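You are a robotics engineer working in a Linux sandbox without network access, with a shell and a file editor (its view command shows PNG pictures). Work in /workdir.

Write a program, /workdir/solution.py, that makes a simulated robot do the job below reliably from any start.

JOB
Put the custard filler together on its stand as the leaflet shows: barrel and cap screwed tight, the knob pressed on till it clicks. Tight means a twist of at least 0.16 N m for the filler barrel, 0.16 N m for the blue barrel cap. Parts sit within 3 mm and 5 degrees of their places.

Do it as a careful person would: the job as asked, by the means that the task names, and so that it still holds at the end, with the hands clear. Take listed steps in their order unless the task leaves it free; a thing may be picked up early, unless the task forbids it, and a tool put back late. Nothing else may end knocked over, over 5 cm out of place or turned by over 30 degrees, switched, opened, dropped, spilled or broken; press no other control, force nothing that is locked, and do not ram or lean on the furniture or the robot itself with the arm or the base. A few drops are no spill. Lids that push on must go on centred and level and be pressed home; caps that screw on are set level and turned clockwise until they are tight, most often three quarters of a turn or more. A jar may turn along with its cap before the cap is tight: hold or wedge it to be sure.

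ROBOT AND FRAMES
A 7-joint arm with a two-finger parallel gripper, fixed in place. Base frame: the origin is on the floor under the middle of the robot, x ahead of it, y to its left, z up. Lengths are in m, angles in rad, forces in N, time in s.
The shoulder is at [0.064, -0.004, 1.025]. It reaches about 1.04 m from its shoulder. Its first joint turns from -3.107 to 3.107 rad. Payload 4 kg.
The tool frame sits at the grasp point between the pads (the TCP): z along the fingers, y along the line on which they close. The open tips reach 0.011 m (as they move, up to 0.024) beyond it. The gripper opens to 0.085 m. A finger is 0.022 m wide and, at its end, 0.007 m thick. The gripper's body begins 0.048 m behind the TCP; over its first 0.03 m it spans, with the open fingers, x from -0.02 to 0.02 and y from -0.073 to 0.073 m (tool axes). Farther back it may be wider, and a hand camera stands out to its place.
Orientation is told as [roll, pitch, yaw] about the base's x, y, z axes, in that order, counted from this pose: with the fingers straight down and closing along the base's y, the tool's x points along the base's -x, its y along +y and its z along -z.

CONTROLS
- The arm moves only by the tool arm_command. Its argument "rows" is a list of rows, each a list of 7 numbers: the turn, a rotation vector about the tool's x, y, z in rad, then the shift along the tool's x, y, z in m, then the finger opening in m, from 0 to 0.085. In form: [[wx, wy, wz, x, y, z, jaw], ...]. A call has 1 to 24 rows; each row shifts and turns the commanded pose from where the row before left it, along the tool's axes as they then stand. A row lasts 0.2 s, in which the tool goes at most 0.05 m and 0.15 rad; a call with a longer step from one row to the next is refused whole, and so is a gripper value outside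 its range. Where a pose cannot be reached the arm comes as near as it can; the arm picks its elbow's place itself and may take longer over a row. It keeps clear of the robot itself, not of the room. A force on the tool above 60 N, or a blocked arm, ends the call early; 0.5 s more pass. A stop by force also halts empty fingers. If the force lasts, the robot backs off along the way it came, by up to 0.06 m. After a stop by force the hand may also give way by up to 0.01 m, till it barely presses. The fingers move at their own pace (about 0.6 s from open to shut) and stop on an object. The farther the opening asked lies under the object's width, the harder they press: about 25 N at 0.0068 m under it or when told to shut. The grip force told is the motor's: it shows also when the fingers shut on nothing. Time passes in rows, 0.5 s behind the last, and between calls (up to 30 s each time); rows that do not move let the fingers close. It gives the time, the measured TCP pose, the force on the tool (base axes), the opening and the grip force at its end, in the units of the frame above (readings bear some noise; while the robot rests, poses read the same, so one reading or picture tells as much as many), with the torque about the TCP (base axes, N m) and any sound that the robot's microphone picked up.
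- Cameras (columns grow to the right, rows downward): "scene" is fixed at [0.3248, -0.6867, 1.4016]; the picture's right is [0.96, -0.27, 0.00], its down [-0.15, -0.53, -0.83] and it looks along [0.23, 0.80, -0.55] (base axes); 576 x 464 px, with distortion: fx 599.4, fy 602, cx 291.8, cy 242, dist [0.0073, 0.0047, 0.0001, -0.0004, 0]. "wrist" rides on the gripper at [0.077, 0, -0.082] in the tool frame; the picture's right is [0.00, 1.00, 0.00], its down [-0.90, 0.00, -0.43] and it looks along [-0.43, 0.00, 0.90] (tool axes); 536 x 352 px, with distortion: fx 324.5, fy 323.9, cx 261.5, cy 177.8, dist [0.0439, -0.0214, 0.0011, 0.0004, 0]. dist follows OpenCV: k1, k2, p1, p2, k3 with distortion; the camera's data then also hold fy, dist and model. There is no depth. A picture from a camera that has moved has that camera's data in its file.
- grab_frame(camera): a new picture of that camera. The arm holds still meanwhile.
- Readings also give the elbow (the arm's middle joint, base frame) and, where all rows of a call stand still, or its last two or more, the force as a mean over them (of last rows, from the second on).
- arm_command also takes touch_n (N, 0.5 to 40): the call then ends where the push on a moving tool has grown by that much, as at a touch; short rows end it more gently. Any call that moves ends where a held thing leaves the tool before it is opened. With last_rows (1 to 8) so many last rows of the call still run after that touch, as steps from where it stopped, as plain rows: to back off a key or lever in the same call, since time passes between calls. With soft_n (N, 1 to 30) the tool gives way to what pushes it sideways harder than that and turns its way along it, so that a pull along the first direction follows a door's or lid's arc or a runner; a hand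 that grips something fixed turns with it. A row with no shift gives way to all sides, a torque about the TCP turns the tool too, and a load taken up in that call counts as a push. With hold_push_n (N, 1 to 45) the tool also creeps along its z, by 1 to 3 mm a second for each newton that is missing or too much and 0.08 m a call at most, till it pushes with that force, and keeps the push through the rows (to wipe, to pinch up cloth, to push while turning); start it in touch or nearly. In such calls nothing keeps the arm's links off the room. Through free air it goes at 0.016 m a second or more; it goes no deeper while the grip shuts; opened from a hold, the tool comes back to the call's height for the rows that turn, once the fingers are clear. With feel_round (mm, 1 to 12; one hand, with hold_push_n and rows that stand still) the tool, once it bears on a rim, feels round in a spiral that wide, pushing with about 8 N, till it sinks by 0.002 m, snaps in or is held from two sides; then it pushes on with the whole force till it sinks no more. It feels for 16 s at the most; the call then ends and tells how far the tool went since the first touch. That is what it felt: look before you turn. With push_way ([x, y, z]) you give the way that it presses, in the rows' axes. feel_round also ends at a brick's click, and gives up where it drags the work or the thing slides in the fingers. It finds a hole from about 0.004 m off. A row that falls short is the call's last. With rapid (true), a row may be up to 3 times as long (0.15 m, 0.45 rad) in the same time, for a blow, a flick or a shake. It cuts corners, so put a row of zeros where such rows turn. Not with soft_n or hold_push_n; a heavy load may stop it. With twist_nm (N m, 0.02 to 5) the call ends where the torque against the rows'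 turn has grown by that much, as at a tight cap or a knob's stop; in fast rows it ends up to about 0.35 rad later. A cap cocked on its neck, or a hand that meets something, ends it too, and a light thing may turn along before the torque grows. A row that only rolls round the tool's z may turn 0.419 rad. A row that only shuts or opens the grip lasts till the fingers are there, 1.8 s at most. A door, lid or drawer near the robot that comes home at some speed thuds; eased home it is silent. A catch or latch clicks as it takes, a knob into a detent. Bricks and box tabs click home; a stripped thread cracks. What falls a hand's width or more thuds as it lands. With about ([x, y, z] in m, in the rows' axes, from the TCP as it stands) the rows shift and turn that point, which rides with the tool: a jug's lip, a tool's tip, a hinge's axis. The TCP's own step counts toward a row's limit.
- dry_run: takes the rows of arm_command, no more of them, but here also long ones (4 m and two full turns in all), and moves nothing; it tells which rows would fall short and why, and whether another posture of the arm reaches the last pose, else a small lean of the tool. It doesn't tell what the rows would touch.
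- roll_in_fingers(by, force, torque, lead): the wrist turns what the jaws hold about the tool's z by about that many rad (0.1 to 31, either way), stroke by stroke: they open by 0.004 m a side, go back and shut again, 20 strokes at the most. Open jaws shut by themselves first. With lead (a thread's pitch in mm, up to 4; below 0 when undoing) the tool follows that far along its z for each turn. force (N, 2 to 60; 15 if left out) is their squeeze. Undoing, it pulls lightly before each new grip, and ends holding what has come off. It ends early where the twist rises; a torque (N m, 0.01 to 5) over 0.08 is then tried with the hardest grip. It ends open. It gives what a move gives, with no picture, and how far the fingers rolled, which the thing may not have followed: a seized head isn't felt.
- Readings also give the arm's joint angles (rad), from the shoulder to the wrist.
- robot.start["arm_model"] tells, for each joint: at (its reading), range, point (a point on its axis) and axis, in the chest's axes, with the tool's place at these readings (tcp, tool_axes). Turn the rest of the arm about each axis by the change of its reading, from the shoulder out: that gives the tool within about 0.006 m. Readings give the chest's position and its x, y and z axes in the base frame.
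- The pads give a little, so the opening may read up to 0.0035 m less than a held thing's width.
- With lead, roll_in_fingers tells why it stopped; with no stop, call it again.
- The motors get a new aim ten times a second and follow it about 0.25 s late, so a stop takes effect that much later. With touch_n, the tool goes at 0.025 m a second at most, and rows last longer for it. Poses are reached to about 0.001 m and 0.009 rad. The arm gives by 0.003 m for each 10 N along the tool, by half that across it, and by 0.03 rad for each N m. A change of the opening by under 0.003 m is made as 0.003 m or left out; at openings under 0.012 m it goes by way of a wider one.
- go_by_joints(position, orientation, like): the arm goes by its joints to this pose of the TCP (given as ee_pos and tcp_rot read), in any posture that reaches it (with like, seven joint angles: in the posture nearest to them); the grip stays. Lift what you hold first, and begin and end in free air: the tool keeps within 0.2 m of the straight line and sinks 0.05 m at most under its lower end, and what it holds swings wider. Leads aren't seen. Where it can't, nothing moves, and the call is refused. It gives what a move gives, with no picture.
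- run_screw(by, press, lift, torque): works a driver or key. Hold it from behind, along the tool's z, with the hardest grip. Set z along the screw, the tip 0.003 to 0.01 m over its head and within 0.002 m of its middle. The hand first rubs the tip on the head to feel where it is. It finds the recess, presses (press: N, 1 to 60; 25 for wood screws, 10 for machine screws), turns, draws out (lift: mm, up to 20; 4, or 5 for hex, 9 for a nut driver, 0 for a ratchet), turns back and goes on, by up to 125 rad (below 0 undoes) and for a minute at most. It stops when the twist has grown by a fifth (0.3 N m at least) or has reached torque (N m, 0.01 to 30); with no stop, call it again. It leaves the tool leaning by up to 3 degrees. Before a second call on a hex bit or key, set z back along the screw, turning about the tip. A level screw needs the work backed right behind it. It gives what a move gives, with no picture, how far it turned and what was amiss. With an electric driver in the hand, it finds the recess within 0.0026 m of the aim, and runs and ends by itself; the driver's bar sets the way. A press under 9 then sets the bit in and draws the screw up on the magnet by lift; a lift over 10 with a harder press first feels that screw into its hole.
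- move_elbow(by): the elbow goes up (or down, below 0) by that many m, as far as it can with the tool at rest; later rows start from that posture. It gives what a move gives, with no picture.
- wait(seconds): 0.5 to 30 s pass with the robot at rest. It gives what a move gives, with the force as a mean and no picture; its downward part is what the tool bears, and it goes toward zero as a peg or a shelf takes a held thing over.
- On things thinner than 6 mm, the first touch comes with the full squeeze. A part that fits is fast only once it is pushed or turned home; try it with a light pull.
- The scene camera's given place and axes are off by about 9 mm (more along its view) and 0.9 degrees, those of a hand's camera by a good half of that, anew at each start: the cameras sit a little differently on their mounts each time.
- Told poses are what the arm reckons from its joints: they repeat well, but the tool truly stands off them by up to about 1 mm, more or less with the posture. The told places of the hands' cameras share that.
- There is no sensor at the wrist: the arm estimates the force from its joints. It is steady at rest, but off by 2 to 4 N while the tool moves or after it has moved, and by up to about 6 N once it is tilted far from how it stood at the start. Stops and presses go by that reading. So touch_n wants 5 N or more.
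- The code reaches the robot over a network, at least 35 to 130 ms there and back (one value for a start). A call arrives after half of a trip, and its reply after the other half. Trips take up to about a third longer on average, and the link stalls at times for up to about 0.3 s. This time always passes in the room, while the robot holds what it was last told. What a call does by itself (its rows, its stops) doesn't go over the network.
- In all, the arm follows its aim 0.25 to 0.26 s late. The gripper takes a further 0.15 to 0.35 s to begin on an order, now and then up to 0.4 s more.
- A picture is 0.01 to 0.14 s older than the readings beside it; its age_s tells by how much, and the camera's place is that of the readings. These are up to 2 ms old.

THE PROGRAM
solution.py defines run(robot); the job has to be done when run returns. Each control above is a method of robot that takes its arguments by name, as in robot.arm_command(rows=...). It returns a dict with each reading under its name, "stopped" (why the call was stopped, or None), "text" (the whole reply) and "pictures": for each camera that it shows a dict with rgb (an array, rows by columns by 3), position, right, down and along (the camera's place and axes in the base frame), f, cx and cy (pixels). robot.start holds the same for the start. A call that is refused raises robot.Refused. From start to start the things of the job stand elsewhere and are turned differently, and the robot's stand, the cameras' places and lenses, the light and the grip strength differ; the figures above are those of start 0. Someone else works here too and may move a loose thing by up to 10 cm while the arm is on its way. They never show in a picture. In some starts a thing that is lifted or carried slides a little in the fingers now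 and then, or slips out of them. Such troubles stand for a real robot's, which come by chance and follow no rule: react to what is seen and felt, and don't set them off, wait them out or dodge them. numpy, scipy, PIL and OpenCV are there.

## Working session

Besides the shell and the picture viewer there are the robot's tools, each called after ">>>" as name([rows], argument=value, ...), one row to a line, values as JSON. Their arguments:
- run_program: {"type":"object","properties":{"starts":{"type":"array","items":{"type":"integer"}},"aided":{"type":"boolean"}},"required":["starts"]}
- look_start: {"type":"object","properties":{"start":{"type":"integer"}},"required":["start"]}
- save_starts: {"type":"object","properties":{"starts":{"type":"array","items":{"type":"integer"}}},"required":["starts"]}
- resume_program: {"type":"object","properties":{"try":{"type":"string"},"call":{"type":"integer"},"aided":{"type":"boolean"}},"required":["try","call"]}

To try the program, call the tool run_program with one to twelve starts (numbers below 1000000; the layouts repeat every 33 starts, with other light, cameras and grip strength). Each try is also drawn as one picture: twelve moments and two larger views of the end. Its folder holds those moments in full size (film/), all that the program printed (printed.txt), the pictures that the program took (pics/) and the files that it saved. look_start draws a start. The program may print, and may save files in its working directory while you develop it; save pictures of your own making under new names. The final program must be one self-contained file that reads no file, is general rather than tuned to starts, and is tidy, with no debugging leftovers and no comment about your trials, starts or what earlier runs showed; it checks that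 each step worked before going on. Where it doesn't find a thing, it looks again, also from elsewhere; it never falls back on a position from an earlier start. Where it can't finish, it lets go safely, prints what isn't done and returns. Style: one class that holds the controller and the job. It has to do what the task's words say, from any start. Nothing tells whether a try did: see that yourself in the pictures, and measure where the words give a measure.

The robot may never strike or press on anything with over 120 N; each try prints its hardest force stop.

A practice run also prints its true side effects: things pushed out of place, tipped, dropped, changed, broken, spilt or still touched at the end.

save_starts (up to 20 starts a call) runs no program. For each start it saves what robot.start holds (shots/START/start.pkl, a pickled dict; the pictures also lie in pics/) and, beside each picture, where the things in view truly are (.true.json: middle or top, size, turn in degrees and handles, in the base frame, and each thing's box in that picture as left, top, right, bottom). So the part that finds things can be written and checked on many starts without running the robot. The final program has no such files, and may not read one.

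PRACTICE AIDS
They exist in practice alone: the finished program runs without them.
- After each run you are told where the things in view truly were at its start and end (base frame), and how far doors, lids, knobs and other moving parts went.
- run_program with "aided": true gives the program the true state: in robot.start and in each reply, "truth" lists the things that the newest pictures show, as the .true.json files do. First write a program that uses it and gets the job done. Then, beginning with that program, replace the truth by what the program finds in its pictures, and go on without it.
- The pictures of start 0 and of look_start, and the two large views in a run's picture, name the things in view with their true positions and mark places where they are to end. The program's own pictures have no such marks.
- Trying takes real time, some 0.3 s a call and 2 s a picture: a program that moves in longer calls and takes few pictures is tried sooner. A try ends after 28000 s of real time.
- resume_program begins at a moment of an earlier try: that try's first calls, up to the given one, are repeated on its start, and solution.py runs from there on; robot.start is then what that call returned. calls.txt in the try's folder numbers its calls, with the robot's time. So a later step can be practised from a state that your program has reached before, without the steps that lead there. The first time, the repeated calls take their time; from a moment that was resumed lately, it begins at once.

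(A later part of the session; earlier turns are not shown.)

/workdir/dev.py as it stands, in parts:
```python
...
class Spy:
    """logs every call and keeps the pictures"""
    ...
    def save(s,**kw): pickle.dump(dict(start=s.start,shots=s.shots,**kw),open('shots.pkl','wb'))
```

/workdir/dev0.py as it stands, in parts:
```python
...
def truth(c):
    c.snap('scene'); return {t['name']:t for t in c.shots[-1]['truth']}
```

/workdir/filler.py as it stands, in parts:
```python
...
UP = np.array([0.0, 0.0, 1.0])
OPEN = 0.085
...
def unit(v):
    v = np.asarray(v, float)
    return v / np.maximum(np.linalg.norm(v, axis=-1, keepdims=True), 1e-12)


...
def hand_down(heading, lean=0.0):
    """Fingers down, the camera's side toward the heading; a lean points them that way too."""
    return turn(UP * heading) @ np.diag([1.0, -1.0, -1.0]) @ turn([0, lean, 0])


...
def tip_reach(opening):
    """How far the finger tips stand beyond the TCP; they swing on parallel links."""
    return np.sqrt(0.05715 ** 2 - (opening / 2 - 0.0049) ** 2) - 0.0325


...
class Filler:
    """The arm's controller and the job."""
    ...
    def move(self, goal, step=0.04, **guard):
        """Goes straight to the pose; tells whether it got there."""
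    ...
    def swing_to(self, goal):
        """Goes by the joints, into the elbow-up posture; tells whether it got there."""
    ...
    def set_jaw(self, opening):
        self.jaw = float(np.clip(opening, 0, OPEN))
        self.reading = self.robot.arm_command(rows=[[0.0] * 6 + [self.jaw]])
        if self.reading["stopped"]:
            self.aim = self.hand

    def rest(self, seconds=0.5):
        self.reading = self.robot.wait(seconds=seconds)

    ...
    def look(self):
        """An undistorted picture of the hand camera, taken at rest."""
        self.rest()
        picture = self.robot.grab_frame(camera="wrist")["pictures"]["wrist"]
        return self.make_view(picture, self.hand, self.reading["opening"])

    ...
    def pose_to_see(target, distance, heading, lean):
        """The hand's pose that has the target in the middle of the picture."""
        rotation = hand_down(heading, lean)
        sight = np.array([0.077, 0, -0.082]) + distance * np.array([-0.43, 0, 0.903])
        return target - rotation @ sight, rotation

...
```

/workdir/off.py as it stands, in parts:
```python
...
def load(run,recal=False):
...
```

```bash
cd /workdir; cat src/c_vision.py src/d_fit.py
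```

```text
# ---------------------------------------------------------------- pictures

def project(view, points):
    """Pixels and depths of points of the base frame."""
    local = (points - view.position) @ view.axes
    depth = np.maximum(local[..., 2:], 1e-3)
    return local[..., :2] / depth * view.focal + view.centre, local[..., 2]


def sample(image, pixels):
    """The image, interpolated at a two-dimensional array of pixels."""
    return cv2.remap(image, pixels.astype(np.float32), None, cv2.INTER_LINEAR,
                     borderMode=cv2.BORDER_REPLICATE)


def on_picture(view, pixels, margin=4):
    size = np.array(view.rgb.shape[1::-1])
    return np.all((pixels > margin) & (pixels < size - 1 - margin), -1)


def find_edges(image, pixels, normals, reach):
    """Along each normal: the offset to the likeliest edge within reach, and its strength."""
    steps = np.arange(-reach - 1.5, reach + 1.75, 0.5)
    line = sample(image, pixels[:, None] + steps[:, None] * normals[:, None])
    slope = np.linalg.norm(line[:, 2:] - line[:, :-2], axis=-1)
    left, here, right = slope[:, :-2], slope[:, 1:-1], slope[:, 2:]
    steps = steps[2:-2]
    merit = (here >= left) * (here > right) * here / (here + 12) * np.exp(-(steps / reach) ** 2)
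    best = np.arange(len(pixels)), merit.argmax(1)
    bend = np.minimum(left[best] - 2 * here[best] + right[best], -1e-6)
    offset = steps[best[1]] + 0.25 * np.clip((left[best] - right[best]) / bend, -1, 1)
    return offset, here[best] * (merit[best] > 0)


def edge_equations(view, points, tangents, pivot, reach):
    """How a small shift and turn of the points about the pivot moves their picture across
    itself, how far it should move to meet the edges, and how clear these are (0 to 1)."""
    pixels, depth = project(view, points)
    along = unit(project(view, points + 1e-4 * tangents)[0] - pixels)
    normals = np.c_[-along[:, 1], along[:, 0]]
    offset, strength = find_edges(view.smooth, pixels, normals, reach)
    across = np.c_[normals * view.focal, -np.sum(normals * (pixels - view.centre), 1)]
    across = across / depth[:, None] @ view.axes.T
    return (np.c_[across, np.cross(points - pivot, across)], offset,
            strength ** 2 / (strength ** 2 + 5.0 ** 2))


def robust_step(matrix, offsets, weights, scale, stiffness):
    """Least squares that disregards outliers; the stiffness holds back what is poorly seen."""
    step = np.zeros(matrix.shape[1])
    for widen in (3, 2, 1, 1, 1):
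        trust = weights / (1 + ((offsets - matrix @ step) / (scale * widen)) ** 2) ** 2
        step = np.linalg.solve(matrix.T @ (matrix * trust[:, None]) + np.diag(stiffness),
                               matrix.T @ (offsets * trust))
    return step


def line_points(lines, spacing):
    """Points and tangents along straight lines, their ends left out."""
    points, tangents = [], []
    for a, b in np.array(lines, float):
        count = int(np.linalg.norm(b - a) / spacing) + 1
        points.append(a + (np.arange(count)[:, None] + 0.5) / count * (b - a))
        tangents.append(np.tile(unit(b - a), (count, 1)))
    return np.vstack(points), np.vstack(tangents)


def finger_mask(view):
    """True where the fingers hide the scene."""
    mask = np.zeros(view.rgb.shape[:2], np.uint8)
    for box in finger_boxes(view.opening):
        corners = np.array(list(itertools.product(*zip(*box))))
        pixels = project(view, view.hand[0] + corners @ view.hand[1].T)[0]
        cv2.fillConvexPoly(mask, cv2.convexHull(np.clip(pixels, -3000, 3000).astype(np.int32)), 1)
    return cv2.dilate(mask, np.ones((7, 7), np.uint8)) > 0


def matched_rays(views):
    """Rays to the same feature in two pictures: both pictures' numbers, both rays."""
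    features = []
    for view in views:
        grey = cv2.createCLAHE(2.0, (6, 4)).apply(cv2.cvtColor(view.rgb, cv2.COLOR_RGB2GRAY))
        mask = np.full(grey.shape, 255, np.uint8)
        mask[210:, :160] = mask[210:, 360:] = 0
        sift = cv2.SIFT_create(1500, contrastThreshold=0.015, enable_precise_upscale=True)
        keys, looks = sift.detectAndCompute(grey, mask)
        flat = (np.array([key.pt for key in keys]) - view.centre) / view.focal
        features.append((unit(np.c_[flat, np.ones(len(flat))]), looks))
    matches = np.array([
        (i, j, *features[i][0][best.queryIdx], *features[j][0][best.trainIdx])
        for i, j in itertools.combinations(range(len(views)), 2)
        for best, second in cv2.BFMatcher().knnMatch(features[i][1], features[j][1], k=2)
        if best.distance < 0.75 * second.distance])
    return matches[:, 0].astype(int), matches[:, 1].astype(int), matches[:, 2:5], matches[:, 5:]


def calibrate(views):
    """How the camera truly sits on its mount: a turn and a shift in its own axes.

    Rays to features seen from several poses have to meet, and the open fingers, which stand
    out in the mean of the pictures, have to show where they are.
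    """
    first, second, rays_a, rays_b = matched_rays(views)
    axes = np.array([view.told_axes for view in views])
    places = np.array([view.told_position for view in views])

    def ray_misses(mount):
        turned, shifted = axes @ turn(mount[:3]), places + axes @ mount[3:]
        a = np.einsum("nij,nj->ni", turned[first], rays_a)
        b = np.einsum("nij,nj->ni", turned[second], rays_b)
        base = shifted[second] - shifted[first]
        plane_a, plane_b, square = np.cross(base, a), np.cross(base, b), np.cross(a, b)
        miss = np.sum(plane_a * b, 1) / np.sqrt(np.sum(plane_a ** 2 + plane_b ** 2, 1))
        return miss * views[0].focal[0], np.sum(plane_b * square, 1) / np.sum(square ** 2, 1)

    mount = np.zeros(6)
    miss, distance = ray_misses(mount)
    near = (np.abs(miss) < 25) & (distance > 0.1) & (distance < 0.75)
    for scale in (4, 1, 0.4):
        mount = least_squares(lambda m: ray_misses(m)[0][near], mount, loss="cauchy",
                              f_scale=scale, x_scale=0.01).x
    if np.sum(np.abs(ray_misses(mount)[0][near]) < 1) < 80:
        return None

    seat_axes = Rotation.from_matrix([v.hand[1].T @ v.told_axes for v in views]).mean().as_matrix()
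    seat = np.mean([v.hand[1].T @ (v.told_position - v.hand[0]) for v in views], 0)
    mean = np.mean([view.smooth for view in views], 0)
    half = np.mean([view.opening for view in views]) / 2 + FINGER[0]
    points, tangents = line_points(
        [np.array(line) * [1, side, 1] for side in (-1, 1) for line in (
            [(-FINGER[1], half, 0.005), (-FINGER[1], half, -0.02)],
            [(-0.007, half, FINGER[2]), (0.007, half, FINGER[2])],
            [(FINGER[3], half + 0.0012, FINGER[4]), (FINGER[3], half + 0.0032, FINGER[4])])], 0.0005)

    def camera(m):
        return SimpleNamespace(position=seat + seat_axes @ m[3:], axes=seat_axes @ turn(m[:3]),
                               focal=views[0].focal, centre=views[0].centre)

    for reach in (10, 4, 2):
        pixels = project(camera(mount), points)[0]
        along = unit(project(camera(mount), points + 1e-4 * tangents)[0] - pixels)
        normals = np.c_[-along[:, 1], along[:, 0]]
        offset, strength = find_edges(mean, pixels, normals, reach)
        seen = on_picture(views[0], pixels) & (strength > 8)

        def misses(m):
            moved = np.sum((project(camera(m), points)[0] - pixels) * normals, 1)
            return np.r_[0.3 * ray_misses(m)[0][near], (moved - offset)[seen] * 2 / reach]

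        mount = least_squares(misses, mount, loss="cauchy", f_scale=0.3, x_scale=0.01).x
    return mount


FINGER = [0.0, 0.011, 0.0105, 0.011, 0.0092]
# ---------------------------------------------------------------- finding parts

def outline(name, pose, eye, spacing):
    """Points and tangents of the part's edges and limbs that the part itself leaves in sight."""
    corners, (foot, axis) = shape(name).corners, pose
    eye_height = (eye - foot) @ axis
    outward = eye - foot - eye_height * axis
    eye_radius = np.linalg.norm(outward)
    x = outward / eye_radius if eye_radius > 1e-6 else square_to(axis)
    y = np.cross(axis, x)
    points, tangents, limbs = [], [], []
    for (r0, z0), (r1, z1) in zip(corners, np.roll(corners, -1, 0)):
        if r0 > 0:
            angles = np.linspace(0, 2 * np.pi, 2 * int(np.pi * r0 / spacing + 2), False)[:, None]
            points.append(foot + z0 * axis + r0 * (np.cos(angles) * x + np.sin(angles) * y))
            tangents.append(np.cos(angles) * y - np.sin(angles) * x)
        if z1 > z0:
            cosine = (r0 + (r1 - r0) / (z1 - z0) * (eye_height - z0)) / max(eye_radius, 1e-6)
            if abs(cosine) < 1:
                for side in (-1, 1):
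                    spoke = cosine * x + side * np.sqrt(1 - cosine ** 2) * y
                    limbs.append((foot + z0 * axis + r0 * spoke, foot + z1 * axis + r1 * spoke))
    if limbs:
        limb_points, limb_tangents = line_points(limbs, spacing)
        points.append(limb_points)
        tangents.append(limb_tangents)
    points, tangents = np.vstack(points), np.vstack(tangents)
    rays = rays_toward(eye, points, 0.001, 0.07)
    visible = part_distance(rays, name, pose).min(1) > -0.25 * MM
    return points[visible], tangents[visible]


def rays_toward(eye, points, step, length):
    return points[:, None] + unit(eye - points)[:, None] * np.arange(step, length, step)[:, None]


def in_sight(view, points, others):
    """Which points are on the picture and hidden by neither the fingers nor the other parts."""
    seen = on_picture(view, project(view, points)[0])
    rays = rays_toward(view.position, points, 0.003, 0.13)
    for name, pose in others.items():
        near = np.linalg.norm(rays - middle(name, pose), axis=-1) < shape(name).height / 2 + 0.03
        hit = np.zeros(near.shape, bool)
        hit[near] = part_distance(rays[near], name, pose) < 0.001
        seen &= ~hit.any(1)
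    if np.linalg.norm(points.mean(0) - view.hand[0]) > 0.12:
        return seen & (sample(view.fingers, project(view, points[None])[0])[0] == 0)
    rays = (rays - view.hand[0]) @ view.hand[1]
    rays[..., 1] = np.abs(rays[..., 1])
    for box in finger_boxes(view.opening)[:8]:
        seen &= box_distance(rays, box).min(1) > 0.0012
    return seen


def fit_part(name, pose, views, others, reaches=(6, 4, 3, 2, 1.5), level=False):
    """Draws a pose onto the edges in the pictures; gives it with the share of edges that fit.

    With level, the axis is left as it is.
    """
    support = 0.0
    for reach in reaches:
        pivot, blocks = middle(name, pose), []
        for view in views:
            spacing = max(0.0012, 3 * np.linalg.norm(pivot - view.position) / view.focal[0])
            points, tangents = outline(name, pose, view.position, spacing)
            seen = in_sight(view, points, others)
            if seen.sum() > 10:
                blocks.append(edge_equations(view, points[seen], tangents[seen], pivot, reach))
        if not blocks:
            return pose, 0.0
        matrix, offsets, weights = (np.concatenate(block) for block in zip(*blocks))
        stiffness = [1 / 0.002 ** 2] * 3 + [1e12 if level else 1 / 0.1 ** 2] * 3
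        step = robust_step(matrix, offsets, weights, 0.25 + 0.2 * reach, stiffness)
        axis = unit(turn(step[3:]) @ pose[1])
        pose = pivot + step[:3] - axis * shape(name).height / 2, axis
        support = np.mean(weights * (np.abs(offsets - matrix @ step) < 0.8))
    return pose, float(support)


def ramp(value, zero, one):
    return np.clip((value - zero) / (one - zero), 0, 1)


def board_pixels(rgb):
    """Where the picture shows the yellow of the board."""
    red, green, blue = cv2.split(cv2.blur(rgb.astype(np.float32), (3, 3)) + 1)
    return (blue < 0.54 * green) & (red < 1.27 * green) & (red > 0.95 * green) & (green > 60)


def paint_maps(view, yellow):
    """For each paint, how well each pixel matches it. The board's yellow is the reference."""
    board = view.rgb[board_pixels(view.rgb)]
    exposure = np.median(board[:, 1]) / yellow[1] if len(board) > 8000 else 1.0
    colour = cv2.GaussianBlur(view.rgb.astype(np.float32), (0, 0), 0.8) + 2
    red, light, blue = cv2.split(np.log(colour / (yellow * exposure)).astype(np.float32))
    warm, cool = red - light, blue - light
    grey = ramp(cool, 0.35, 0.6) * ramp(warm, -0.32, -0.22) * ramp(warm, 0.12, 0.03)
    return np.stack([
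        np.zeros_like(warm),
        ramp(warm - 0.3 * cool, 0.1, 0.27) * ramp(warm, 0.65, 0.5) * ramp(cool, 0.3, 0.1),
        ramp(warm, -0.2, -0.5) * ramp(cool, 0.85, 0.65),
        ramp(warm, -0.2, -0.4) * ramp(cool, 0.8, 1.0),
        ramp(warm, 0.35, 0.75) * ramp(cool, 0.1, 0.35),
        grey * ramp(light, -0.35, -0.7) * (0.35 + 0.65 * ramp(-light - 3 * warm, 1.05, 1.45)),
        grey * ramp(light, -0.65, -0.3)], -1)


@lru_cache(maxsize=None)
def templates(name):
    """For each angle of view: outline points, a step across the outline, the paints both sides."""
    pose, found = (np.zeros(3), UP), []
    for polar in np.radians(np.arange(0, 181, 5)):
        eye = middle(name, pose) + 0.3 * np.array([np.sin(polar) + 1e-3, 0, np.cos(polar)])
        points, tangents = outline(name, pose, eye, 0.001)
        chosen = np.linspace(0, len(points) - 1, 72).astype(int)
        points, sight = points[chosen], unit(points[chosen] - eye)
        across = unit(np.cross(tangents[chosen], sight))
        paints = []
        for side in (1, -1):
            rays = ((points + side * 0.0012 * across)[:, None]
                    + sight[:, None] * np.arange(-0.12, 0.12, 0.0005)[:, None])
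            distance, paint = section_lookup(name, np.hypot(rays[..., 0], rays[..., 1]), rays[..., 2])
            first = np.argmax(distance < 0, 1)
            paints.append(paint[np.arange(72), first] * (distance.min(1) < 0))
        found.append((points, across, *paints))
    return [np.array(column) for column in zip(*found)]


def score_poses(name, feet, axes, views, width):
    """How well the outline of each pose, looked at this far to both sides, meets the pictures."""
    total, count = 0.0, 0.0
    for view in views:
        to_eye = unit(view.position - feet - axes * shape(name).height / 2)
        cosine = np.sum(to_eye * axes, 1)
        x = unit(to_eye - cosine[:, None] * axes)
        frames = np.stack([x, np.cross(axes, x), axes], 1)
        which = np.round(np.degrees(np.arccos(np.clip(cosine, -1, 1))) / 5).astype(int)
        points, across, paint_a, paint_b = (column[which] for column in templates(name))
        pixels = project(view, feet[:, None] + np.hstack(
            [points + width * across, points - width * across]) @ frames)[0]
        seen = on_picture(view, pixels, 1) & (sample(view.hidden, pixels) == 0)
        index = np.where(seen[..., None], pixels + 0.5, 0).astype(int) @ [1, view.rgb.shape[1]]
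        (a, b), seen = np.hsplit(index, 2), np.logical_and(*np.hsplit(seen, 2))
        paints, colours = view.paints.reshape(-1, len(PAINTS)), view.smooth.reshape(-1, 3)
        contrast = np.abs(colours[a] - colours[b]).sum(-1)
        contrast = contrast / (contrast + 25)
        own_a, own_b = paints[a, paint_a], paints[b, paint_b]
        border = own_a - paints[b, paint_a] + own_b - paints[a, paint_b]
        border = border / np.where(paint_a * paint_b > 0, 2, 1) * (0.6 + 0.4 * contrast)
        merit = np.where(paint_a == paint_b, (own_a + own_b) / 2 * (0.25 + contrast), border)
        total += np.sum((merit + 0.3 * contrast) * seen, 1)
        count += seen.sum(1)
    return total / (count + 20)


def lowest_height(name, feet, axes):
    radius, height = shape(name).corners.T
    level = np.hypot(axes[:, :1], axes[:, 1:2])
    return feet[:, 2] + np.min(axes[:, 2:] * height - level * radius, 1)


def evolve_poses(name, feet, axes, views, prior, rng):
    """Improves the best of many guesses by random trials; gives poses and scores, best first."""
    height = shape(name).height
    for width, keep, children, spread in (
            (0.004, 48, 12, 0.005), (0.004, 40, 14, 0.004), (0.003, 24, 20, 0.003),
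            (0.002, 16, 24, 0.002), (0.002, 10, 32, 0.0015), (0.0013, 8, 32, 0.001),
            (0.0013, 8, 32, 0.0006)):
        scores = score_poses(name, feet, axes, views, width) + prior(feet, axes)
        chosen, free = [], np.ones(len(feet), bool)
        while len(chosen) < keep and free.any():
            best = np.argmax(np.where(free, scores, -9))
            chosen.append(best)
            free &= (axes @ axes[best] < 0.96) | (np.linalg.norm(feet - feet[best], axis=1) > 0.008)
        count = len(chosen) * children
        size = spread * rng.uniform(0.2, 1.2, (count, 1)) * (np.arange(count) % children > 0)[:, None]
        pivot = rng.uniform(0, height, (count, 1))
        feet, axes = np.repeat(feet[chosen], children, 0), np.repeat(axes[chosen], children, 0)
        turned = unit(axes + size * rng.normal(size=(count, 3)) / max(0.5 * height, 0.02))
        feet, axes = feet + pivot * (axes - turned) + size * rng.normal(size=(count, 3)), turned
    scores = score_poses(name, feet, axes, views, 0.0013) + prior(feet, axes)
    order = np.argsort(-scores)
    return feet[order], axes[order], scores[order]


def guess_poses(name, place, rng, count=1200):
    """Poses in which the part would stand, lean or lie around this place."""
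    polar = np.radians(np.choose(rng.choice(4, count, p=[0.15, 0.15, 0.6, 0.1]), [
        np.zeros(count), rng.uniform(5, 30, count), rng.normal(90, 14, count),
        180 - np.abs(rng.normal(0, 12, count))]))
    heading = rng.uniform(-np.pi, np.pi, count)
    axes = np.c_[np.sin(polar) * np.cos(heading), np.sin(polar) * np.sin(heading), np.cos(polar)]
    feet = place - axes * rng.uniform(0, shape(name).height, (count, 1))
    feet += rng.normal(0, 0.004, (count, 3))
    feet[:, 2] += rng.choice([TABLE_TOP, BOARD_TOP], count) - lowest_height(name, feet, axes)
    return feet, axes


def paint_peaks(name, views, grid, allowed, count):
    """The places of a level grid, 4 mm apart, where the pictures agree on the part's paint."""
    paint = np.bincount(shape(name).paints).argmax()
    best = np.full(grid.shape[:2], -1.0)
    for height in (0.812, 0.825, 0.84, 0.855):
        total, seen = 0.0, 0.0
        for view in views:
            pixels = project(view, grid + UP * height)[0]
            sees = on_picture(view, pixels) & (sample(view.hidden, pixels) == 0)
            total += sees * sample(np.ascontiguousarray(view.paints[..., paint]), pixels)
            seen += sees
        vote = total / (seen + 0.3)
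        best = np.maximum(best, cv2.GaussianBlur(vote, (0, 0), shape(name).radius / 0.01)
                          - 0.8 * cv2.GaussianBlur(vote, (0, 0), 11))
    best[~allowed] = -1
    places = []
    while len(places) < count and best.max() > 0.06:
        places.append(grid.reshape(-1, 3)[best.argmax()])
        best[np.linalg.norm(grid - places[-1], axis=-1) < 0.035] = -1
    return places
```

```bash
cd /workdir; cat src/e_ctl.py dev.py off.py solution.py t3.py
```

```text
class Filler:
    """The arm's controller and the job."""

    def __init__(self, robot):
        self.robot = robot
        self.reading = robot.start
        arm = robot.start["arm_model"]
        self.arm = SimpleNamespace(
            origin=np.array(robot.start["chest position"]), at=np.array(arm["at"]),
            points=np.array(arm["point"]), axes=unit(arm["axis"]), range=np.array(arm["range"]),
            tcp=np.array(arm["tcp"]), tool=np.array(arm["tool_axes"]).T)
        self.aim = self.hand
        self.jaw = OPEN
        self.mount = np.zeros(6)
        self.stand = None
        self.board = None
        self.parts = {}
        self.yellow = None
        self.rng = np.random.default_rng(0)
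        self.held = None
        self.grip = None

    # ------------------------------------------------------------ moving

    @property
    def hand(self):
        """The measured pose of the hand."""
        rotation = Rotation.from_euler("xyz", self.reading["tcp_rot"]).as_matrix()
        return np.array(self.reading["ee_pos"]), rotation @ np.diag([-1.0, 1.0, -1.0])

    def move(self, goal, step=0.04, **guard):
        """Goes straight to the pose; tells whether it got there."""
        poses = poses_between(self.aim, goal, step, 0.13)
        for first in range(0, len(poses), 24):
            part = poses[first:first + 24]
            self.reading = self.robot.arm_command(rows=rows_through(self.aim, part, self.jaw), **guard)
            self.aim = part[-1]
            position, rotation = self.hand
            if (self.reading["stopped"] or np.linalg.norm(position - self.aim[0]) > 0.012
                    or np.linalg.norm(turn_of(rotation.T @ self.aim[1])) > 0.05):
                self.aim = self.hand
                return False
        return True

    def swing_to(self, goal):
        """Goes by the joints, into the elbow-up posture; tells whether it got there."""
        posture = arm_posture(self.arm, goal)
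        if posture is None:
            return False
        angles = Rotation.from_matrix(goal[1] @ np.diag([-1.0, 1.0, -1.0])).as_euler("xyz")
        try:
            self.reading = self.robot.go_by_joints(position=goal[0].tolist(), like=posture.tolist(),
                                                   orientation=angles.tolist())
        except self.robot.Refused:
            return False
        arrived = not self.reading["stopped"] and np.linalg.norm(self.hand[0] - goal[0]) < 0.005
        self.aim = goal if arrived else self.hand
        return arrived

    def set_jaw(self, opening):
        self.jaw = float(np.clip(opening, 0, OPEN))
        self.reading = self.robot.arm_command(rows=[[0.0] * 6 + [self.jaw]])
        if self.reading["stopped"]:
            self.aim = self.hand

    def rest(self, seconds=0.5):
        self.reading = self.robot.wait(seconds=seconds)

    # ------------------------------------------------------------ seeing

    def look(self):
        """An undistorted picture of the hand camera, taken at rest."""
        self.rest()
        picture = self.robot.grab_frame(camera="wrist")["pictures"]["wrist"]
        return self.make_view(picture, self.hand, self.reading["opening"])

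    def make_view(self, picture, hand, opening):
        focal = np.array([picture["f"], picture.get("fy", picture["f"])])
        centre = np.array([picture["cx"], picture["cy"]])
        matrix = np.vstack([np.c_[np.diag(focal), centre], [0, 0, 1]])
        maps = cv2.initUndistortRectifyMap(matrix, np.array(picture.get("dist", np.zeros(5))), None,
                                           matrix, picture["rgb"].shape[1::-1], cv2.CV_32FC1)
        rgb = cv2.remap(picture["rgb"], *maps, cv2.INTER_CUBIC, borderMode=cv2.BORDER_REPLICATE)
        axes = turn(turn_of(np.c_[picture["right"], picture["down"], picture["along"]]))
        view = SimpleNamespace(rgb=rgb, focal=focal, centre=centre, hand=hand, opening=opening,
                               told_axes=axes, told_position=np.array(picture["position"]),
                               smooth=cv2.GaussianBlur(16 * np.sqrt(rgb.astype(np.float32)), (0, 0), 0.7))
        self.seat_camera(view)
        return view

    def seat_camera(self, view):
        view.axes = view.told_axes @ turn(self.mount[:3])
        view.position = view.told_position + view.told_axes @ self.mount[3:]
        view.fingers = finger_mask(view).astype(np.float32)

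    @staticmethod
    def pose_to_see(target, distance, heading, lean):
        """The hand's pose that has the target in the middle of the picture."""
        rotation = hand_down(heading, lean)
        sight = np.array([0.077, 0, -0.082]) + distance * np.array([-0.43, 0, 0.903])
        return target - rotation @ sight, rotation

    def in_stand_frame(self, points):
        return (points - self.stand[0]) @ self.stand[1]

    def on_stand(self, point):
        """The base frame's place of a point of the stand's frame."""
        return self.stand[0] + np.asarray(point) @ self.stand[1].T

    def prepare(self, views, name):
        """Gives the pictures their paint maps, and marks what the fingers and other parts hide."""
        for view in views:
            if not hasattr(view, "paints"):
                view.paints = paint_maps(view, self.yellow)
            view.hidden = view.fingers.copy()

    def search(self, name, views, near=None, radius=0.05):
        """Finds a loose part in any pose, anywhere or near a place; gives pose and score."""
        self.prepare(views, name)
        ticks = np.arange(-0.34, 0.165, 0.004), np.arange(-0.62, 0.58, 0.004), [0.0]
        local = np.stack(np.meshgrid(*ticks), -1)[:, :, 0]
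        grid = self.on_stand(local)
        others = {other: pose for other, pose in self.parts.items() if other != name}
        allowed = np.ones(grid.shape[:2], bool)
        if shape(name).paints[0] in (PAINTS.index("pale"), PAINTS.index("black")):
            allowed &= box_distance(local + UP * BOARD_TOP, STAND_BOXES[0]) > 0
        allowed &= (local[..., 0] < LEAFLET_FOOT - 0.008) | (np.abs(local[..., 1]) > 0.23)
        if near is not None:
            allowed &= np.linalg.norm((grid - near)[..., :2], axis=-1) < radius
        for other, pose in others.items():
            allowed &= part_distance(grid + UP * middle(other, pose)[2], other, pose) > 0

        def prior(feet, axes):
            low = lowest_height(name, feet, axes)
            centre = feet + axes * shape(name).height / 2
            merit = 0.02 * (axes[:, 2] > 0.8) - 4 * np.maximum(np.abs(low - 0.805) - 0.009, 0)
            for other, pose in others.items():
                merit -= 0.3 * (np.linalg.norm(centre - middle(other, pose), axis=1) < 0.02)
            return merit

        results = []
        for place in paint_peaks(name, views, grid, allowed, 4 if near is None else 2):
            pixels = [project(view, place + UP * 0.825)[0] for view in views]
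            useful = [view for view, pixel in zip(views, pixels) if on_picture(view, pixel, 12)
                      and not view.fingers[int(pixel[1]), int(pixel[0])]]
            if useful:
                guesses = guess_poses(name, place, self.rng)
                feet, axes, scores = evolve_poses(name, *guesses, useful[:5], prior, self.rng)
                results.append((scores[0], (feet[0], axes[0])))
        return sorted(results, key=lambda result: -result[0])
import sys, pickle, time, numpy as np
np.set_printoptions(precision=4,suppress=True,linewidth=200)
class Spy:
    """logs every call and keeps the pictures"""
    def __init__(s,robot):
        s._r=robot; s.start=robot.start; s.Refused=robot.Refused; s.shots=[]; s.last=robot.start; s.n=0; s.tag=''; s.truth={t['name']:t for t in robot.start.get('truth',[])}
        s.f=open('calls.log','w')
    def __getattr__(s,name):
        fn=getattr(s._r,name)
        def call(**kw):
            r=fn(**kw); s.n+=1
            for t in r.get('truth',[]): s.truth[t['name']]=t
            if name=='grab_frame':
                s.shots.append(dict(pic=r['pictures'][kw['camera']],reading={k:s.last[k] for k in('ee_pos','tcp_rot','opening','time_s')},truth=r.get('truth'),tag=s.tag,cam=kw['camera'],n=s.n))
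                s.f.write(f'{s.n} shot {len(s.shots)-1} {s.tag}\n')
            elif name=='dry_run': s.f.write(f'{s.n} dry {r["text"][:200]}\n')
            else:
                s.last=r
                std=('time_s','ee_pos','tcp_rot','force','mean force','torque','opening','grip_force','joint angles','elbow','joints allow','chest')
                extra=[l for l in r['text'].split('\n') if not l.startswith(std)]
                k={a:(len(b) if a=='rows' else b) for a,b in kw.items() if a not in('like','orientation','position')}
                s.f.write(f"{s.n} {name[:4]} {k} t={r['time_s']} p={r['ee_pos']} r={r['tcp_rot']} F={r['force']} T={r['torque']} o={r['opening']} g={r['grip_force']} {' | '.join(extra)}\n")
            s.f.flush(); return r
        return call
    def save(s,**kw): pickle.dump(dict(start=s.start,shots=s.shots,**kw),open('shots.pkl','wb'))
import filler
from filler import *
import pickle,glob,time,os,sys
np.set_printoptions(precision=4,suppress=True,linewidth=200)
NAMES={'brass nozzle':'nozzle','green strainer':'strainer','filler barrel':'barrel','piston rod':'piston','blue barrel cap':'cap','red stop collar':'collar','black push knob':'knob'}
def load(run,recal=False):
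    D=pickle.load(open(run+'/shots.pkl','rb')); c=Filler(SimpleNamespace(start=D['start'])); V=[]
    for s in D['shots']:
        if s['cam']!='wrist': continue
        c.reading=s['reading']; v=c.make_view(s['pic'],c.hand,s['reading']['opening']); v.tag=s['tag']; v.truth=s['truth']; v.n=s.get('n'); V.append(v)
    if 'mount' in D and not recal: c.mount=D['mount']
    elif os.path.exists(run+'/mount.npy') and not recal: c.mount=np.load(run+'/mount.npy')
    else:
        c.mount=calibrate([v for v in V if v.tag=='survey']); np.save(run+'/mount.npy',c.mount)
    for v in V: c.seat_camera(v)
    return c,V,D
def crop(v,centre,half=0.04,size=400,draw=(),gamma=0.8):
    uv,d=project(v,np.array(centre)); h=half/d*v.focal[0]; k=size/(2*h)
    M=np.array([[k,0,size/2-k*uv[0]],[0,k,size/2-k*uv[1]]])
    im=cv2.warpAffine((255*(v.rgb[:,:,::-1]/255.)**gamma).astype(np.uint8),M,(size,size),flags=cv2.INTER_CUBIC)
    for name,pose in draw:
        P,T=outline(name,pose,v.position,0.002); P=P[in_sight(v,P,{})]
        for q in project(v,P)[0]@M[:,:2].T+M[:,2]: cv2.circle(im,(int(q[0]*16),int(q[1]*16)),14,(255,0,255) if name!='collar' else (0,255,0),-1,cv2.LINE_AA,4)
    return im
def sheet(ims,n,name='v/a.png'):
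    ims=list(ims)
    while len(ims)%n: ims.append(ims[0]*0)
    cv2.imwrite(name,np.vstack([np.hstack(ims[i:i+n]) for i in range(0,len(ims),n)]))
import sys; sys.path.insert(0,'/workdir')
from dev import *
from filler import *
def run(robot):
    sys.stdout=open('log.txt','w',buffering=1)
    r=Spy(robot); c=Filler(r)
    def hop(g,z=1.0):
        a=c.aim; z=max(z,g[0][2])
        if a[0][2]<z: c.move((np.r_[a[0][:2],z],a[1]))
        ok=c.move((np.r_[g[0][:2],z],g[1])) 
        if ok and g[0][2]<z: ok=c.move(g)
        if not ok: print('short',r.n,g[0])
        return ok
    r.tag='survey'
    print(c.swing_to((np.array([0.45,0,1.18]),hand_down(0))))
    hop(c.pose_to_see(np.array([0.62,0,0.81]),0.5,0,0.44)); c.look()
    S=np.array(r.truth['filler stand']['centre'])
    for dy,psi,tilt in [(0,2.4,.2),(.22,1.3,.35),(.25,0,.3),(0,0,.55),(-.28,0,.3),(-.25,-1.3,.35),(0,-2.4,.2)]:
        if hop(c.pose_to_see(np.array([S[0]-0.02,S[1]+dy,0.81]),0.38,psi,tilt)): c.look()
    r.tag='neck'
    for psi in (-2.2,-0.9,0.9,2.2):
        if hop(c.pose_to_see(np.array([S[0],S[1],0.886]),0.17,psi,0.0),0.9): c.look()
    for n in ['brass nozzle','filler barrel','blue barrel cap','green strainer','red stop collar','black push knob','piston rod']:
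        if n not in r.truth: continue
        r.tag=n; t=np.array(r.truth[n]['centre']); d=0.25 if n=='piston rod' else 0.23
        for psi in (1.4,-1.4):
            if hop(c.pose_to_see(t,d,psi,0.0),0.9): c.look()
    r.save(truth=r.truth)
from off import *
from multiprocessing import Pool
cv2.setNumThreads(1)
def job(run):
    c,V,D=load(run); S=np.array(D['truth']['filler stand']['centre']); S[2]=0; c.stand=(S,np.eye(3))
    W=[v for v in V if v.tag=='survey']
    c.yellow=np.median(np.vstack([v.rgb[board_pixels(v.rgb)] for v in W]),0)
    T={NAMES[n]:t for n,t in D['truth'].items() if n in NAMES}; out=run[9:]+' '; t0=time.time()
    for n in ['cap','strainer','collar','barrel','nozzle','knob','piston']:
        R=c.search(n,W)
        if not R: out+=f'{n} NONE; '; continue
        pose=R[0][1]; Wn=[v for v in V if NAMES.get(v.tag)==n]
        pose,sup=fit_part(n,pose,W+Wn,c.parts,reaches=(3,2,2,1.5)); c.parts[n]=pose
        e=np.linalg.norm(middle(n,pose)-T[n]['centre'])*1000; dt=np.degrees(angle_between(pose[1],UP))-T[n]['tilt']
        out+=f"{n[:3]} {R[0][0]:.2f}/{R[1][0] if len(R)>1 else 0:.2f} {e:.0f},{dt:.0f}{'!!' if e>4 or abs(dt)>7 else ''}; "
    pickle.dump(c.parts,open(run+'/parts.pkl','wb'))
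    return out+'%.0fs'%(time.time()-t0)
with Pool(2) as p:
    for o in p.imap(job,sorted(glob.glob('runs/007_*'))): print(o,flush=True)
```

View /workdir/start0/pics/000_scene.png

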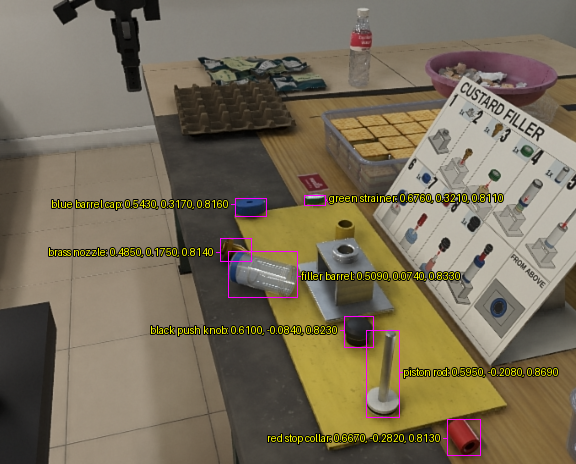

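```bash
cd /workdir; python3 - <<'E'
import json,glob
for s in range(33):
    f=sorted(glob.glob(f'shots/{s}/pics/*scene*.true.json'))[0]
    T=json.load(open(f))
    if s==0: print(json.dumps(T)[:2500])
    L=T if isinstance(T,list) else T.get('things',T)
    o=f'{s:2d} '
    for t in L:
        n=t['name']
        k={'brass nozzle':'noz','green strainer':'str','filler barrel':'bar','piston rod':'pis','blue barrel cap':'cap','red stop collar':'col','black push knob':'kno','filler stand':'S'}.get(n)
        if k: o+=f"{k}({t['centre'][0]:.2f},{t['centre'][1]:.2f}{','+str(int(t['tilt'])) if t.get('tilt',0)>3 else ''}) "
    print(o)
E
```

```text
{"time_s": 0.0, "things": [{"name": "brass nozzle", "centre": [0.485, 0.175, 0.814], "size": [0.039, 0.039, 0.05], "yaw": 57.0, "tilt": 68, "foot_top_z": [0.779, 0.849], "box": [220, 238, 251, 261]}, {"name": "green strainer", "centre": [0.676, 0.321, 0.811], "size": [0.039, 0.039, 0.011], "yaw": -14.0, "tilt": 16, "foot_top_z": [0.799, 0.822], "box": [304, 195, 325, 205]}, {"name": "piston rod", "centre": [0.595, -0.208, 0.869], "size": [0.04, 0.04, 0.122], "yaw": 35.0, "tilt": 0, "foot_top_z": [0.808, 0.93], "box": [366, 330, 399, 417]}, {"name": "red stop collar", "centre": [0.667, -0.282, 0.813], "size": [0.026, 0.026, 0.032], "yaw": -178.0, "tilt": 90, "foot_top_z": [0.797, 0.828], "box": [447, 419, 480, 455]}, {"name": "filler barrel", "centre": [0.509, 0.074, 0.833], "size": [0.05, 0.05, 0.098], "yaw": -130.0, "tilt": 90, "foot_top_z": [0.808, 0.858], "box": [228, 251, 297, 297]}, {"name": "blue barrel cap", "centre": [0.543, 0.317, 0.816], "size": [0.058, 0.058, 0.019], "yaw": 35.0, "tilt": 14, "foot_top_z": [0.797, 0.835], "box": [235, 198, 266, 216]}, {"name": "black push knob", "centre": [0.61, -0.084, 0.823], "size":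 [0.04, 0.04, 0.031], "yaw": -8.0, "tilt": 0, "foot_top_z": [0.808, 0.839], "box": [344, 316, 373, 347]}]}
 0 noz(0.48,0.17,68) str(0.68,0.32,16) pis(0.59,-0.21) col(0.67,-0.28,90) bar(0.51,0.07,90) cap(0.54,0.32,14) kno(0.61,-0.08) 
 1 noz(0.58,-0.08) str(0.66,0.07) pis(0.66,-0.29) col(0.53,-0.21,90) bar(0.76,0.20,90) cap(0.65,0.15) kno(0.65,-0.21) 
 2 noz(0.53,0.03,68) str(0.68,0.16) pis(0.56,-0.17) col(0.67,-0.28,90) bar(0.57,0.29,90) cap(0.59,0.18) kno(0.58,-0.04) 
 3 noz(0.43,0.19,68) str(0.59,0.15) pis(0.57,-0.20) col(0.46,0.10) bar(0.48,0.04,90) cap(0.59,0.25) kno(0.65,-0.20) S(0.58,0.03) 
 4 noz(0.63,0.15) str(0.45,0.11,16) pis(0.47,0.04) col(0.53,-0.29) bar(0.62,0.22,90) cap(0.46,-0.10) kno(0.51,-0.23) S(0.58,-0.02) 
 5 noz(0.70,0.10) str(0.56,0.11) pis(0.59,-0.20) col(0.58,-0.32) bar(0.72,0.20,90) cap(0.63,0.14) kno(0.55,-0.02,19) 
 6 noz(0.65,0.12) str(0.55,0.07,19) pis(0.73,-0.15) col(0.70,-0.26) bar(0.72,0.17,90) cap(0.64,0.27,14) kno(0.62,-0.29) 
 7 noz(0.71,0.09) str(0.62,0.05) pis(0.62,-0.10) col(0.63,-0.25) bar(0.76,0.18,90) cap(0.64,0.20) kno(0.70,-0.22) S(0.73,-0.02) 
 8 noz(0.72,0.14,9) str(0.57,-0.04) pis(0.58,0.07) col(0.68,-0.26) bar(0.72,0.26,90) cap(0.56,0.15,16) kno(0.73,-0.18) S(0.68,-0.02) 
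 9 noz(0.56,-0.03) str(0.56,0.13) pis(0.66,-0.12) col(0.73,-0.10) bar(0.60,0.23,90) cap(0.63,0.31,16) kno(0.64,-0.23) S(0.68,0.03) 
10 noz(0.56,0.11) str(0.52,0.01) pis(0.62,-0.40,97) col(0.64,-0.21) bar(0.67,0.17,90) cap(0.52,0.19) kno(0.58,-0.14) S(0.63,-0.02) 
11 noz(0.42,-0.11) str(0.58,0.30) pis(0.42,0.13) col(0.48,-0.15) bar(0.58,0.24) cap(0.45,0.28) kno(0.50,-0.23) S(0.53,0.03) 
12 noz(0.50,0.27) str(0.50,0.03,17) pis(0.52,-0.07) col(0.71,-0.24) bar(0.64,0.19,90) cap(0.67,0.32,12) kno(0.50,-0.16,28) 
13 noz(0.51,0.20) str(0.71,0.22) pis(0.66,-0.14) col(0.71,-0.25) bar(0.52,0.11,90) cap(0.60,0.13) kno(0.52,-0.21) S(0.63,-0.02) 
14 noz(0.75,-0.23) str(0.63,-0.17) pis(0.73,-0.15) col(0.65,-0.23) bar(0.54,0.08,97) cap(0.57,0.03) kno(0.56,-0.23) 
15 noz(0.70,0.24) str(0.63,0.24) pis(0.74,-0.16) col(0.59,-0.20,90) bar(0.81,0.25,90) cap(0.60,0.09,14) kno(0.64,-0.12) 
16 noz(0.62,-0.16) str(0.56,0.27,16) pis(0.47,-0.21) col(0.67,-0.27) bar(0.66,0.23,90) cap(0.46,0.04,15) kno(0.55,-0.14) S(0.58,-0.02) 
17 noz(0.55,0.15) str(0.62,0.17) pis(0.69,-0.35,97) col(0.54,-0.05) bar(0.71,0.28,90) cap(0.51,0.31,9) kno(0.61,-0.26,25) S(0.63,0.03) 
18 noz(0.68,0.19) str(0.52,0.03) pis(0.53,-0.29) col(0.46,-0.02) bar(0.61,0.07,90) cap(0.53,0.19) kno(0.50,-0.20,20) S(0.63,-0.07) 
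19 noz(0.45,-0.03) str(0.61,0.12) pis(0.61,-0.44,97) col(0.49,-0.23) bar(0.53,0.25,95) cap(0.47,0.20,12) kno(0.56,-0.21) S(0.58,-0.07) 
20 noz(0.73,0.36) str(0.66,0.19) pis(0.57,-0.15) col(0.68,-0.19) bar(0.56,0.16,90) cap(0.57,0.35,12) kno(0.55,-0.07,19) S(0.68,0.08) 
21 noz(0.68,0.23,68) str(0.46,-0.13) pis(0.48,-0.20) col(0.65,-0.32) bar(0.44,0.06,84) cap(0.48,0.13) kno(0.51,-0.30) S(0.58,-0.07) 
22 noz(0.58,0.21) str(0.56,0.27) pis(0.42,-0.00) col(0.61,-0.19) bar(0.42,0.21,90) cap(0.41,0.31) kno(0.43,-0.09) 
23 noz(0.55,-0.15) str(0.69,0.16) pis(0.63,-0.15) col(0.54,-0.23) bar(0.52,0.01,90) cap(0.55,0.11) kno(0.57,-0.29) S(0.63,-0.02) 
24 noz(0.63,0.16) str(0.49,0.19) pis(0.64,-0.17) col(0.57,-0.10) bar(0.58,0.25,90) cap(0.47,0.02) kno(0.66,-0.25) S(0.58,0.03) 
25 noz(0.70,0.23,73) str(0.55,0.09,16) pis(0.76,-0.44,97) col(0.56,-0.27) bar(0.73,0.11,90) cap(0.55,-0.02,14) kno(0.63,-0.20) 
26 noz(0.59,0.18) str(0.57,0.07) pis(0.69,0.04) col(0.73,-0.38,90) bar(0.73,0.16,90) cap(0.56,-0.04) kno(0.66,-0.20) S(0.68,-0.07) 
27 noz(0.44,0.03,68) str(0.50,0.09) pis(0.48,-0.23) col(0.59,-0.30) bar(0.57,0.16,90) cap(0.48,-0.09) kno(0.50,-0.30) S(0.58,-0.07) 
28 noz(0.48,0.09) str(0.53,0.20) pis(0.63,-0.24) col(0.53,-0.22) bar(0.56,0.28,90) cap(0.47,0.31,11) kno(0.49,-0.13) S(0.58,0.03) 
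29 noz(0.57,-0.07) str(0.59,0.07) pis(0.63,-0.24) col(0.68,-0.34) bar(0.73,0.14) cap(0.57,0.15) kno(0.55,-0.15,23) 
30 noz(0.44,-0.07) str(0.42,-0.17) pis(0.51,-0.26) col(0.38,-0.31,90) bar(0.60,0.12,90) cap(0.40,0.12,14) kno(0.49,-0.33) S(0.53,-0.12) 
31 noz(0.60,0.16) str(0.52,0.07) pis(0.56,-0.08) col(0.53,-0.17) bar(0.65,0.27,90) cap(0.56,0.23) kno(0.66,-0.09) 
32 noz(0.63,0.11) str(0.54,0.09) pis(0.35,0.05,109) col(0.49,-0.10) bar(0.65,0.23,90) cap(0.51,0.20) kno(0.45,-0.17,21) 
```

```bash
cd /workdir; cat > solution.py <<'E'
import sys; sys.path.insert(0,'/workdir')
from dev import *
from filler import *
def run(robot):
    sys.stdout=open('log.txt','w',buffering=1)
    r=Spy(robot); c=Filler(r)
    def hop(g,z=1.0):
        a=c.aim; z=max(z,g[0][2])
        if a[0][2]<z: c.move((np.r_[a[0][:2],z],a[1]))
        ok=c.move((np.r_[g[0][:2],z],g[1])) 
        if ok and g[0][2]<z: ok=c.move(g)
        if not ok: print('short',r.n,g[0])
        return ok
    def joints(p,R):
        a=Rotation.from_matrix(R @ np.diag([-1.0, 1.0, -1.0])).as_euler("xyz")
        try: c.reading=r.go_by_joints(position=list(map(float,p)),orientation=a.tolist())
        except Exception as e: print('refused',e); return False
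        c.aim=c.hand; return True
    r.tag='survey'
    home=(np.array([0.45,0,1.18]),hand_down(0))
    print(c.swing_to(home))
    hop(c.pose_to_see(np.array([0.62,0,0.81]),0.5,0,0.44)); c.look()
    S=np.array(r.truth['filler stand']['centre'])
    for dy,psi,tilt in [(0,2.4,.2),(.22,1.3,.35),(.25,0,.3),(0,0,.55),(-.28,0,.3),(-.25,-1.3,.35),(0,-2.4,.2)]:
        if hop(c.pose_to_see(np.array([S[0]-0.02,S[1]+dy,0.81]),0.38,psi,tilt)): c.look()
    cam=robot.start['pictures']['scene']; P=np.array(cam['position']); al,ri,dn=(unit(cam[k]) for k in('along','right','down'))
    dn=unit(np.cross(al,ri)); ri=np.cross(dn,al)
    T=dict(r.truth)
    for n,tipz,dia,psi in [('brass nozzle',.037,.039,0),('green strainer',.002,.039,0),('filler barrel',.075,.05,1.57),('piston rod',.095,.011,0),('blue barrel cap',.004,.058,0),('red stop collar',.018,.026,0),('black push knob',.015,.04,0)]:
        t=T[n]; foot=np.array(t['centre']); foot[2]-=t['size'][2]/2
        r.tag=n+' near'
        g=(foot+UP*(tipz+tip_reach(dia)),hand_down(psi))
        c.set_jaw(min(dia+0.02,OPEN)); hop((g[0]+UP*0.04,g[1]),1.02); c.look(); c.move(g,step=0.02); c.set_jaw(dia-0.008); c.rest()
        print(n,c.reading['opening'],c.reading['grip_force'])
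        c.move((g[0]+UP*0.2,g[1])); r.tag=n+' held'; c.look()
        r.tag=n+' show'
        back=g[0][2]-t['centre'][2]
        for k,ang in enumerate((0,0.7,1.45)):
            z=np.cos(ang)*dn-np.sin(ang)*al; x=ri; R=np.c_[x,np.cross(z,x),z]
            if k: x=np.cross(-ri,z); R=np.c_[x,-ri,z]
            if joints(P+al*(0.2 if t['size'][2]>0.06 else 0.14)-z*back,R):
                c.rest(); r.grab_frame(camera='scene')
        c.swing_to((np.array([0.42,-0.2,1.2]),hand_down(0)))
        hop((g[0]+UP*0.001,g[1]),1.1); c.set_jaw(min(dia+0.02,OPEN)); c.move((g[0]+UP*0.1,g[1]))
    r.save(truth=T)
E
ls runs | tail -3
```

```text
007_start32
007_start5
007_start8
```

>>> run_program(starts=[11], aided=true)

```text
start 11: the program ran to its end; ended at 305 s after 178 calls; force stops 1, the hardest at 60 N; side effects: none; picture: runs/008_start11/film.png
truly, at the start (base frame, m): brass nozzle middle [0.419, -0.109, 0.833], turned 135.0 degrees; green strainer middle [0.584, 0.304, 0.813], turned -174.0 degrees; piston rod middle [0.418, 0.134, 0.869], turned -158.0 degrees; red stop collar middle [0.477, -0.146, 0.824], turned -115.0 degrees; filler barrel middle [0.58, 0.245, 0.857], turned -90.0 degrees; blue barrel cap middle [0.45, 0.276, 0.817], turned 148.0 degrees; black push knob middle [0.498, -0.231, 0.823], turned 41.0 degrees; filler stand middle [0.53, 0.03, 0.847], turned -90.0 degrees; yellow prep board middle [0.53, 0.03, 0.823], turned -90.0 degrees; filler leaflet middle [0.765, 0.03, 0.933], turned -90.0 degrees
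truly, at the end (base frame, m): brass nozzle middle [0.385, -0.112, 0.814], turned 110.0 degrees; green strainer middle [0.583, 0.317, 0.811], turned -179.0 degrees; piston rod middle [0.418, 0.135, 0.869], turned -164.0 degrees; red stop collar middle [0.476, -0.146, 0.824], turned -105.0 degrees; filler barrel middle [0.596, 0.248, 0.857], turned -2.0 degrees; blue barrel cap middle [0.449, 0.275, 0.817], turned 146.0 degrees; black push knob middle [0.496, -0.227, 0.823], turned 45.0 degrees; filler stand middle [0.53, 0.03, 0.847], turned -90.0 degrees; yellow prep board middle [0.53, 0.03, 0.823], turned -90.0 degrees; cracker middle [0.743, -0.368, 0.811], turned -66.0 degrees; cracker middle [0.786, -0.387, 0.82], turned -54.0 degrees; cracker middle [0.815, -0.348, 0.818], turned -40.0 degrees; filler leaflet middle [0.765, 0.03, 0.933], turned -90.0 degrees; cracker middle [0.811, -0.45, 0.807], turned -70.0 degrees; cracker middle [0.804, -0.471, 0.822], turned -75.0 degrees; cracker box middle [0.877, -0.38, 0.843], turned -66.0 degrees
```

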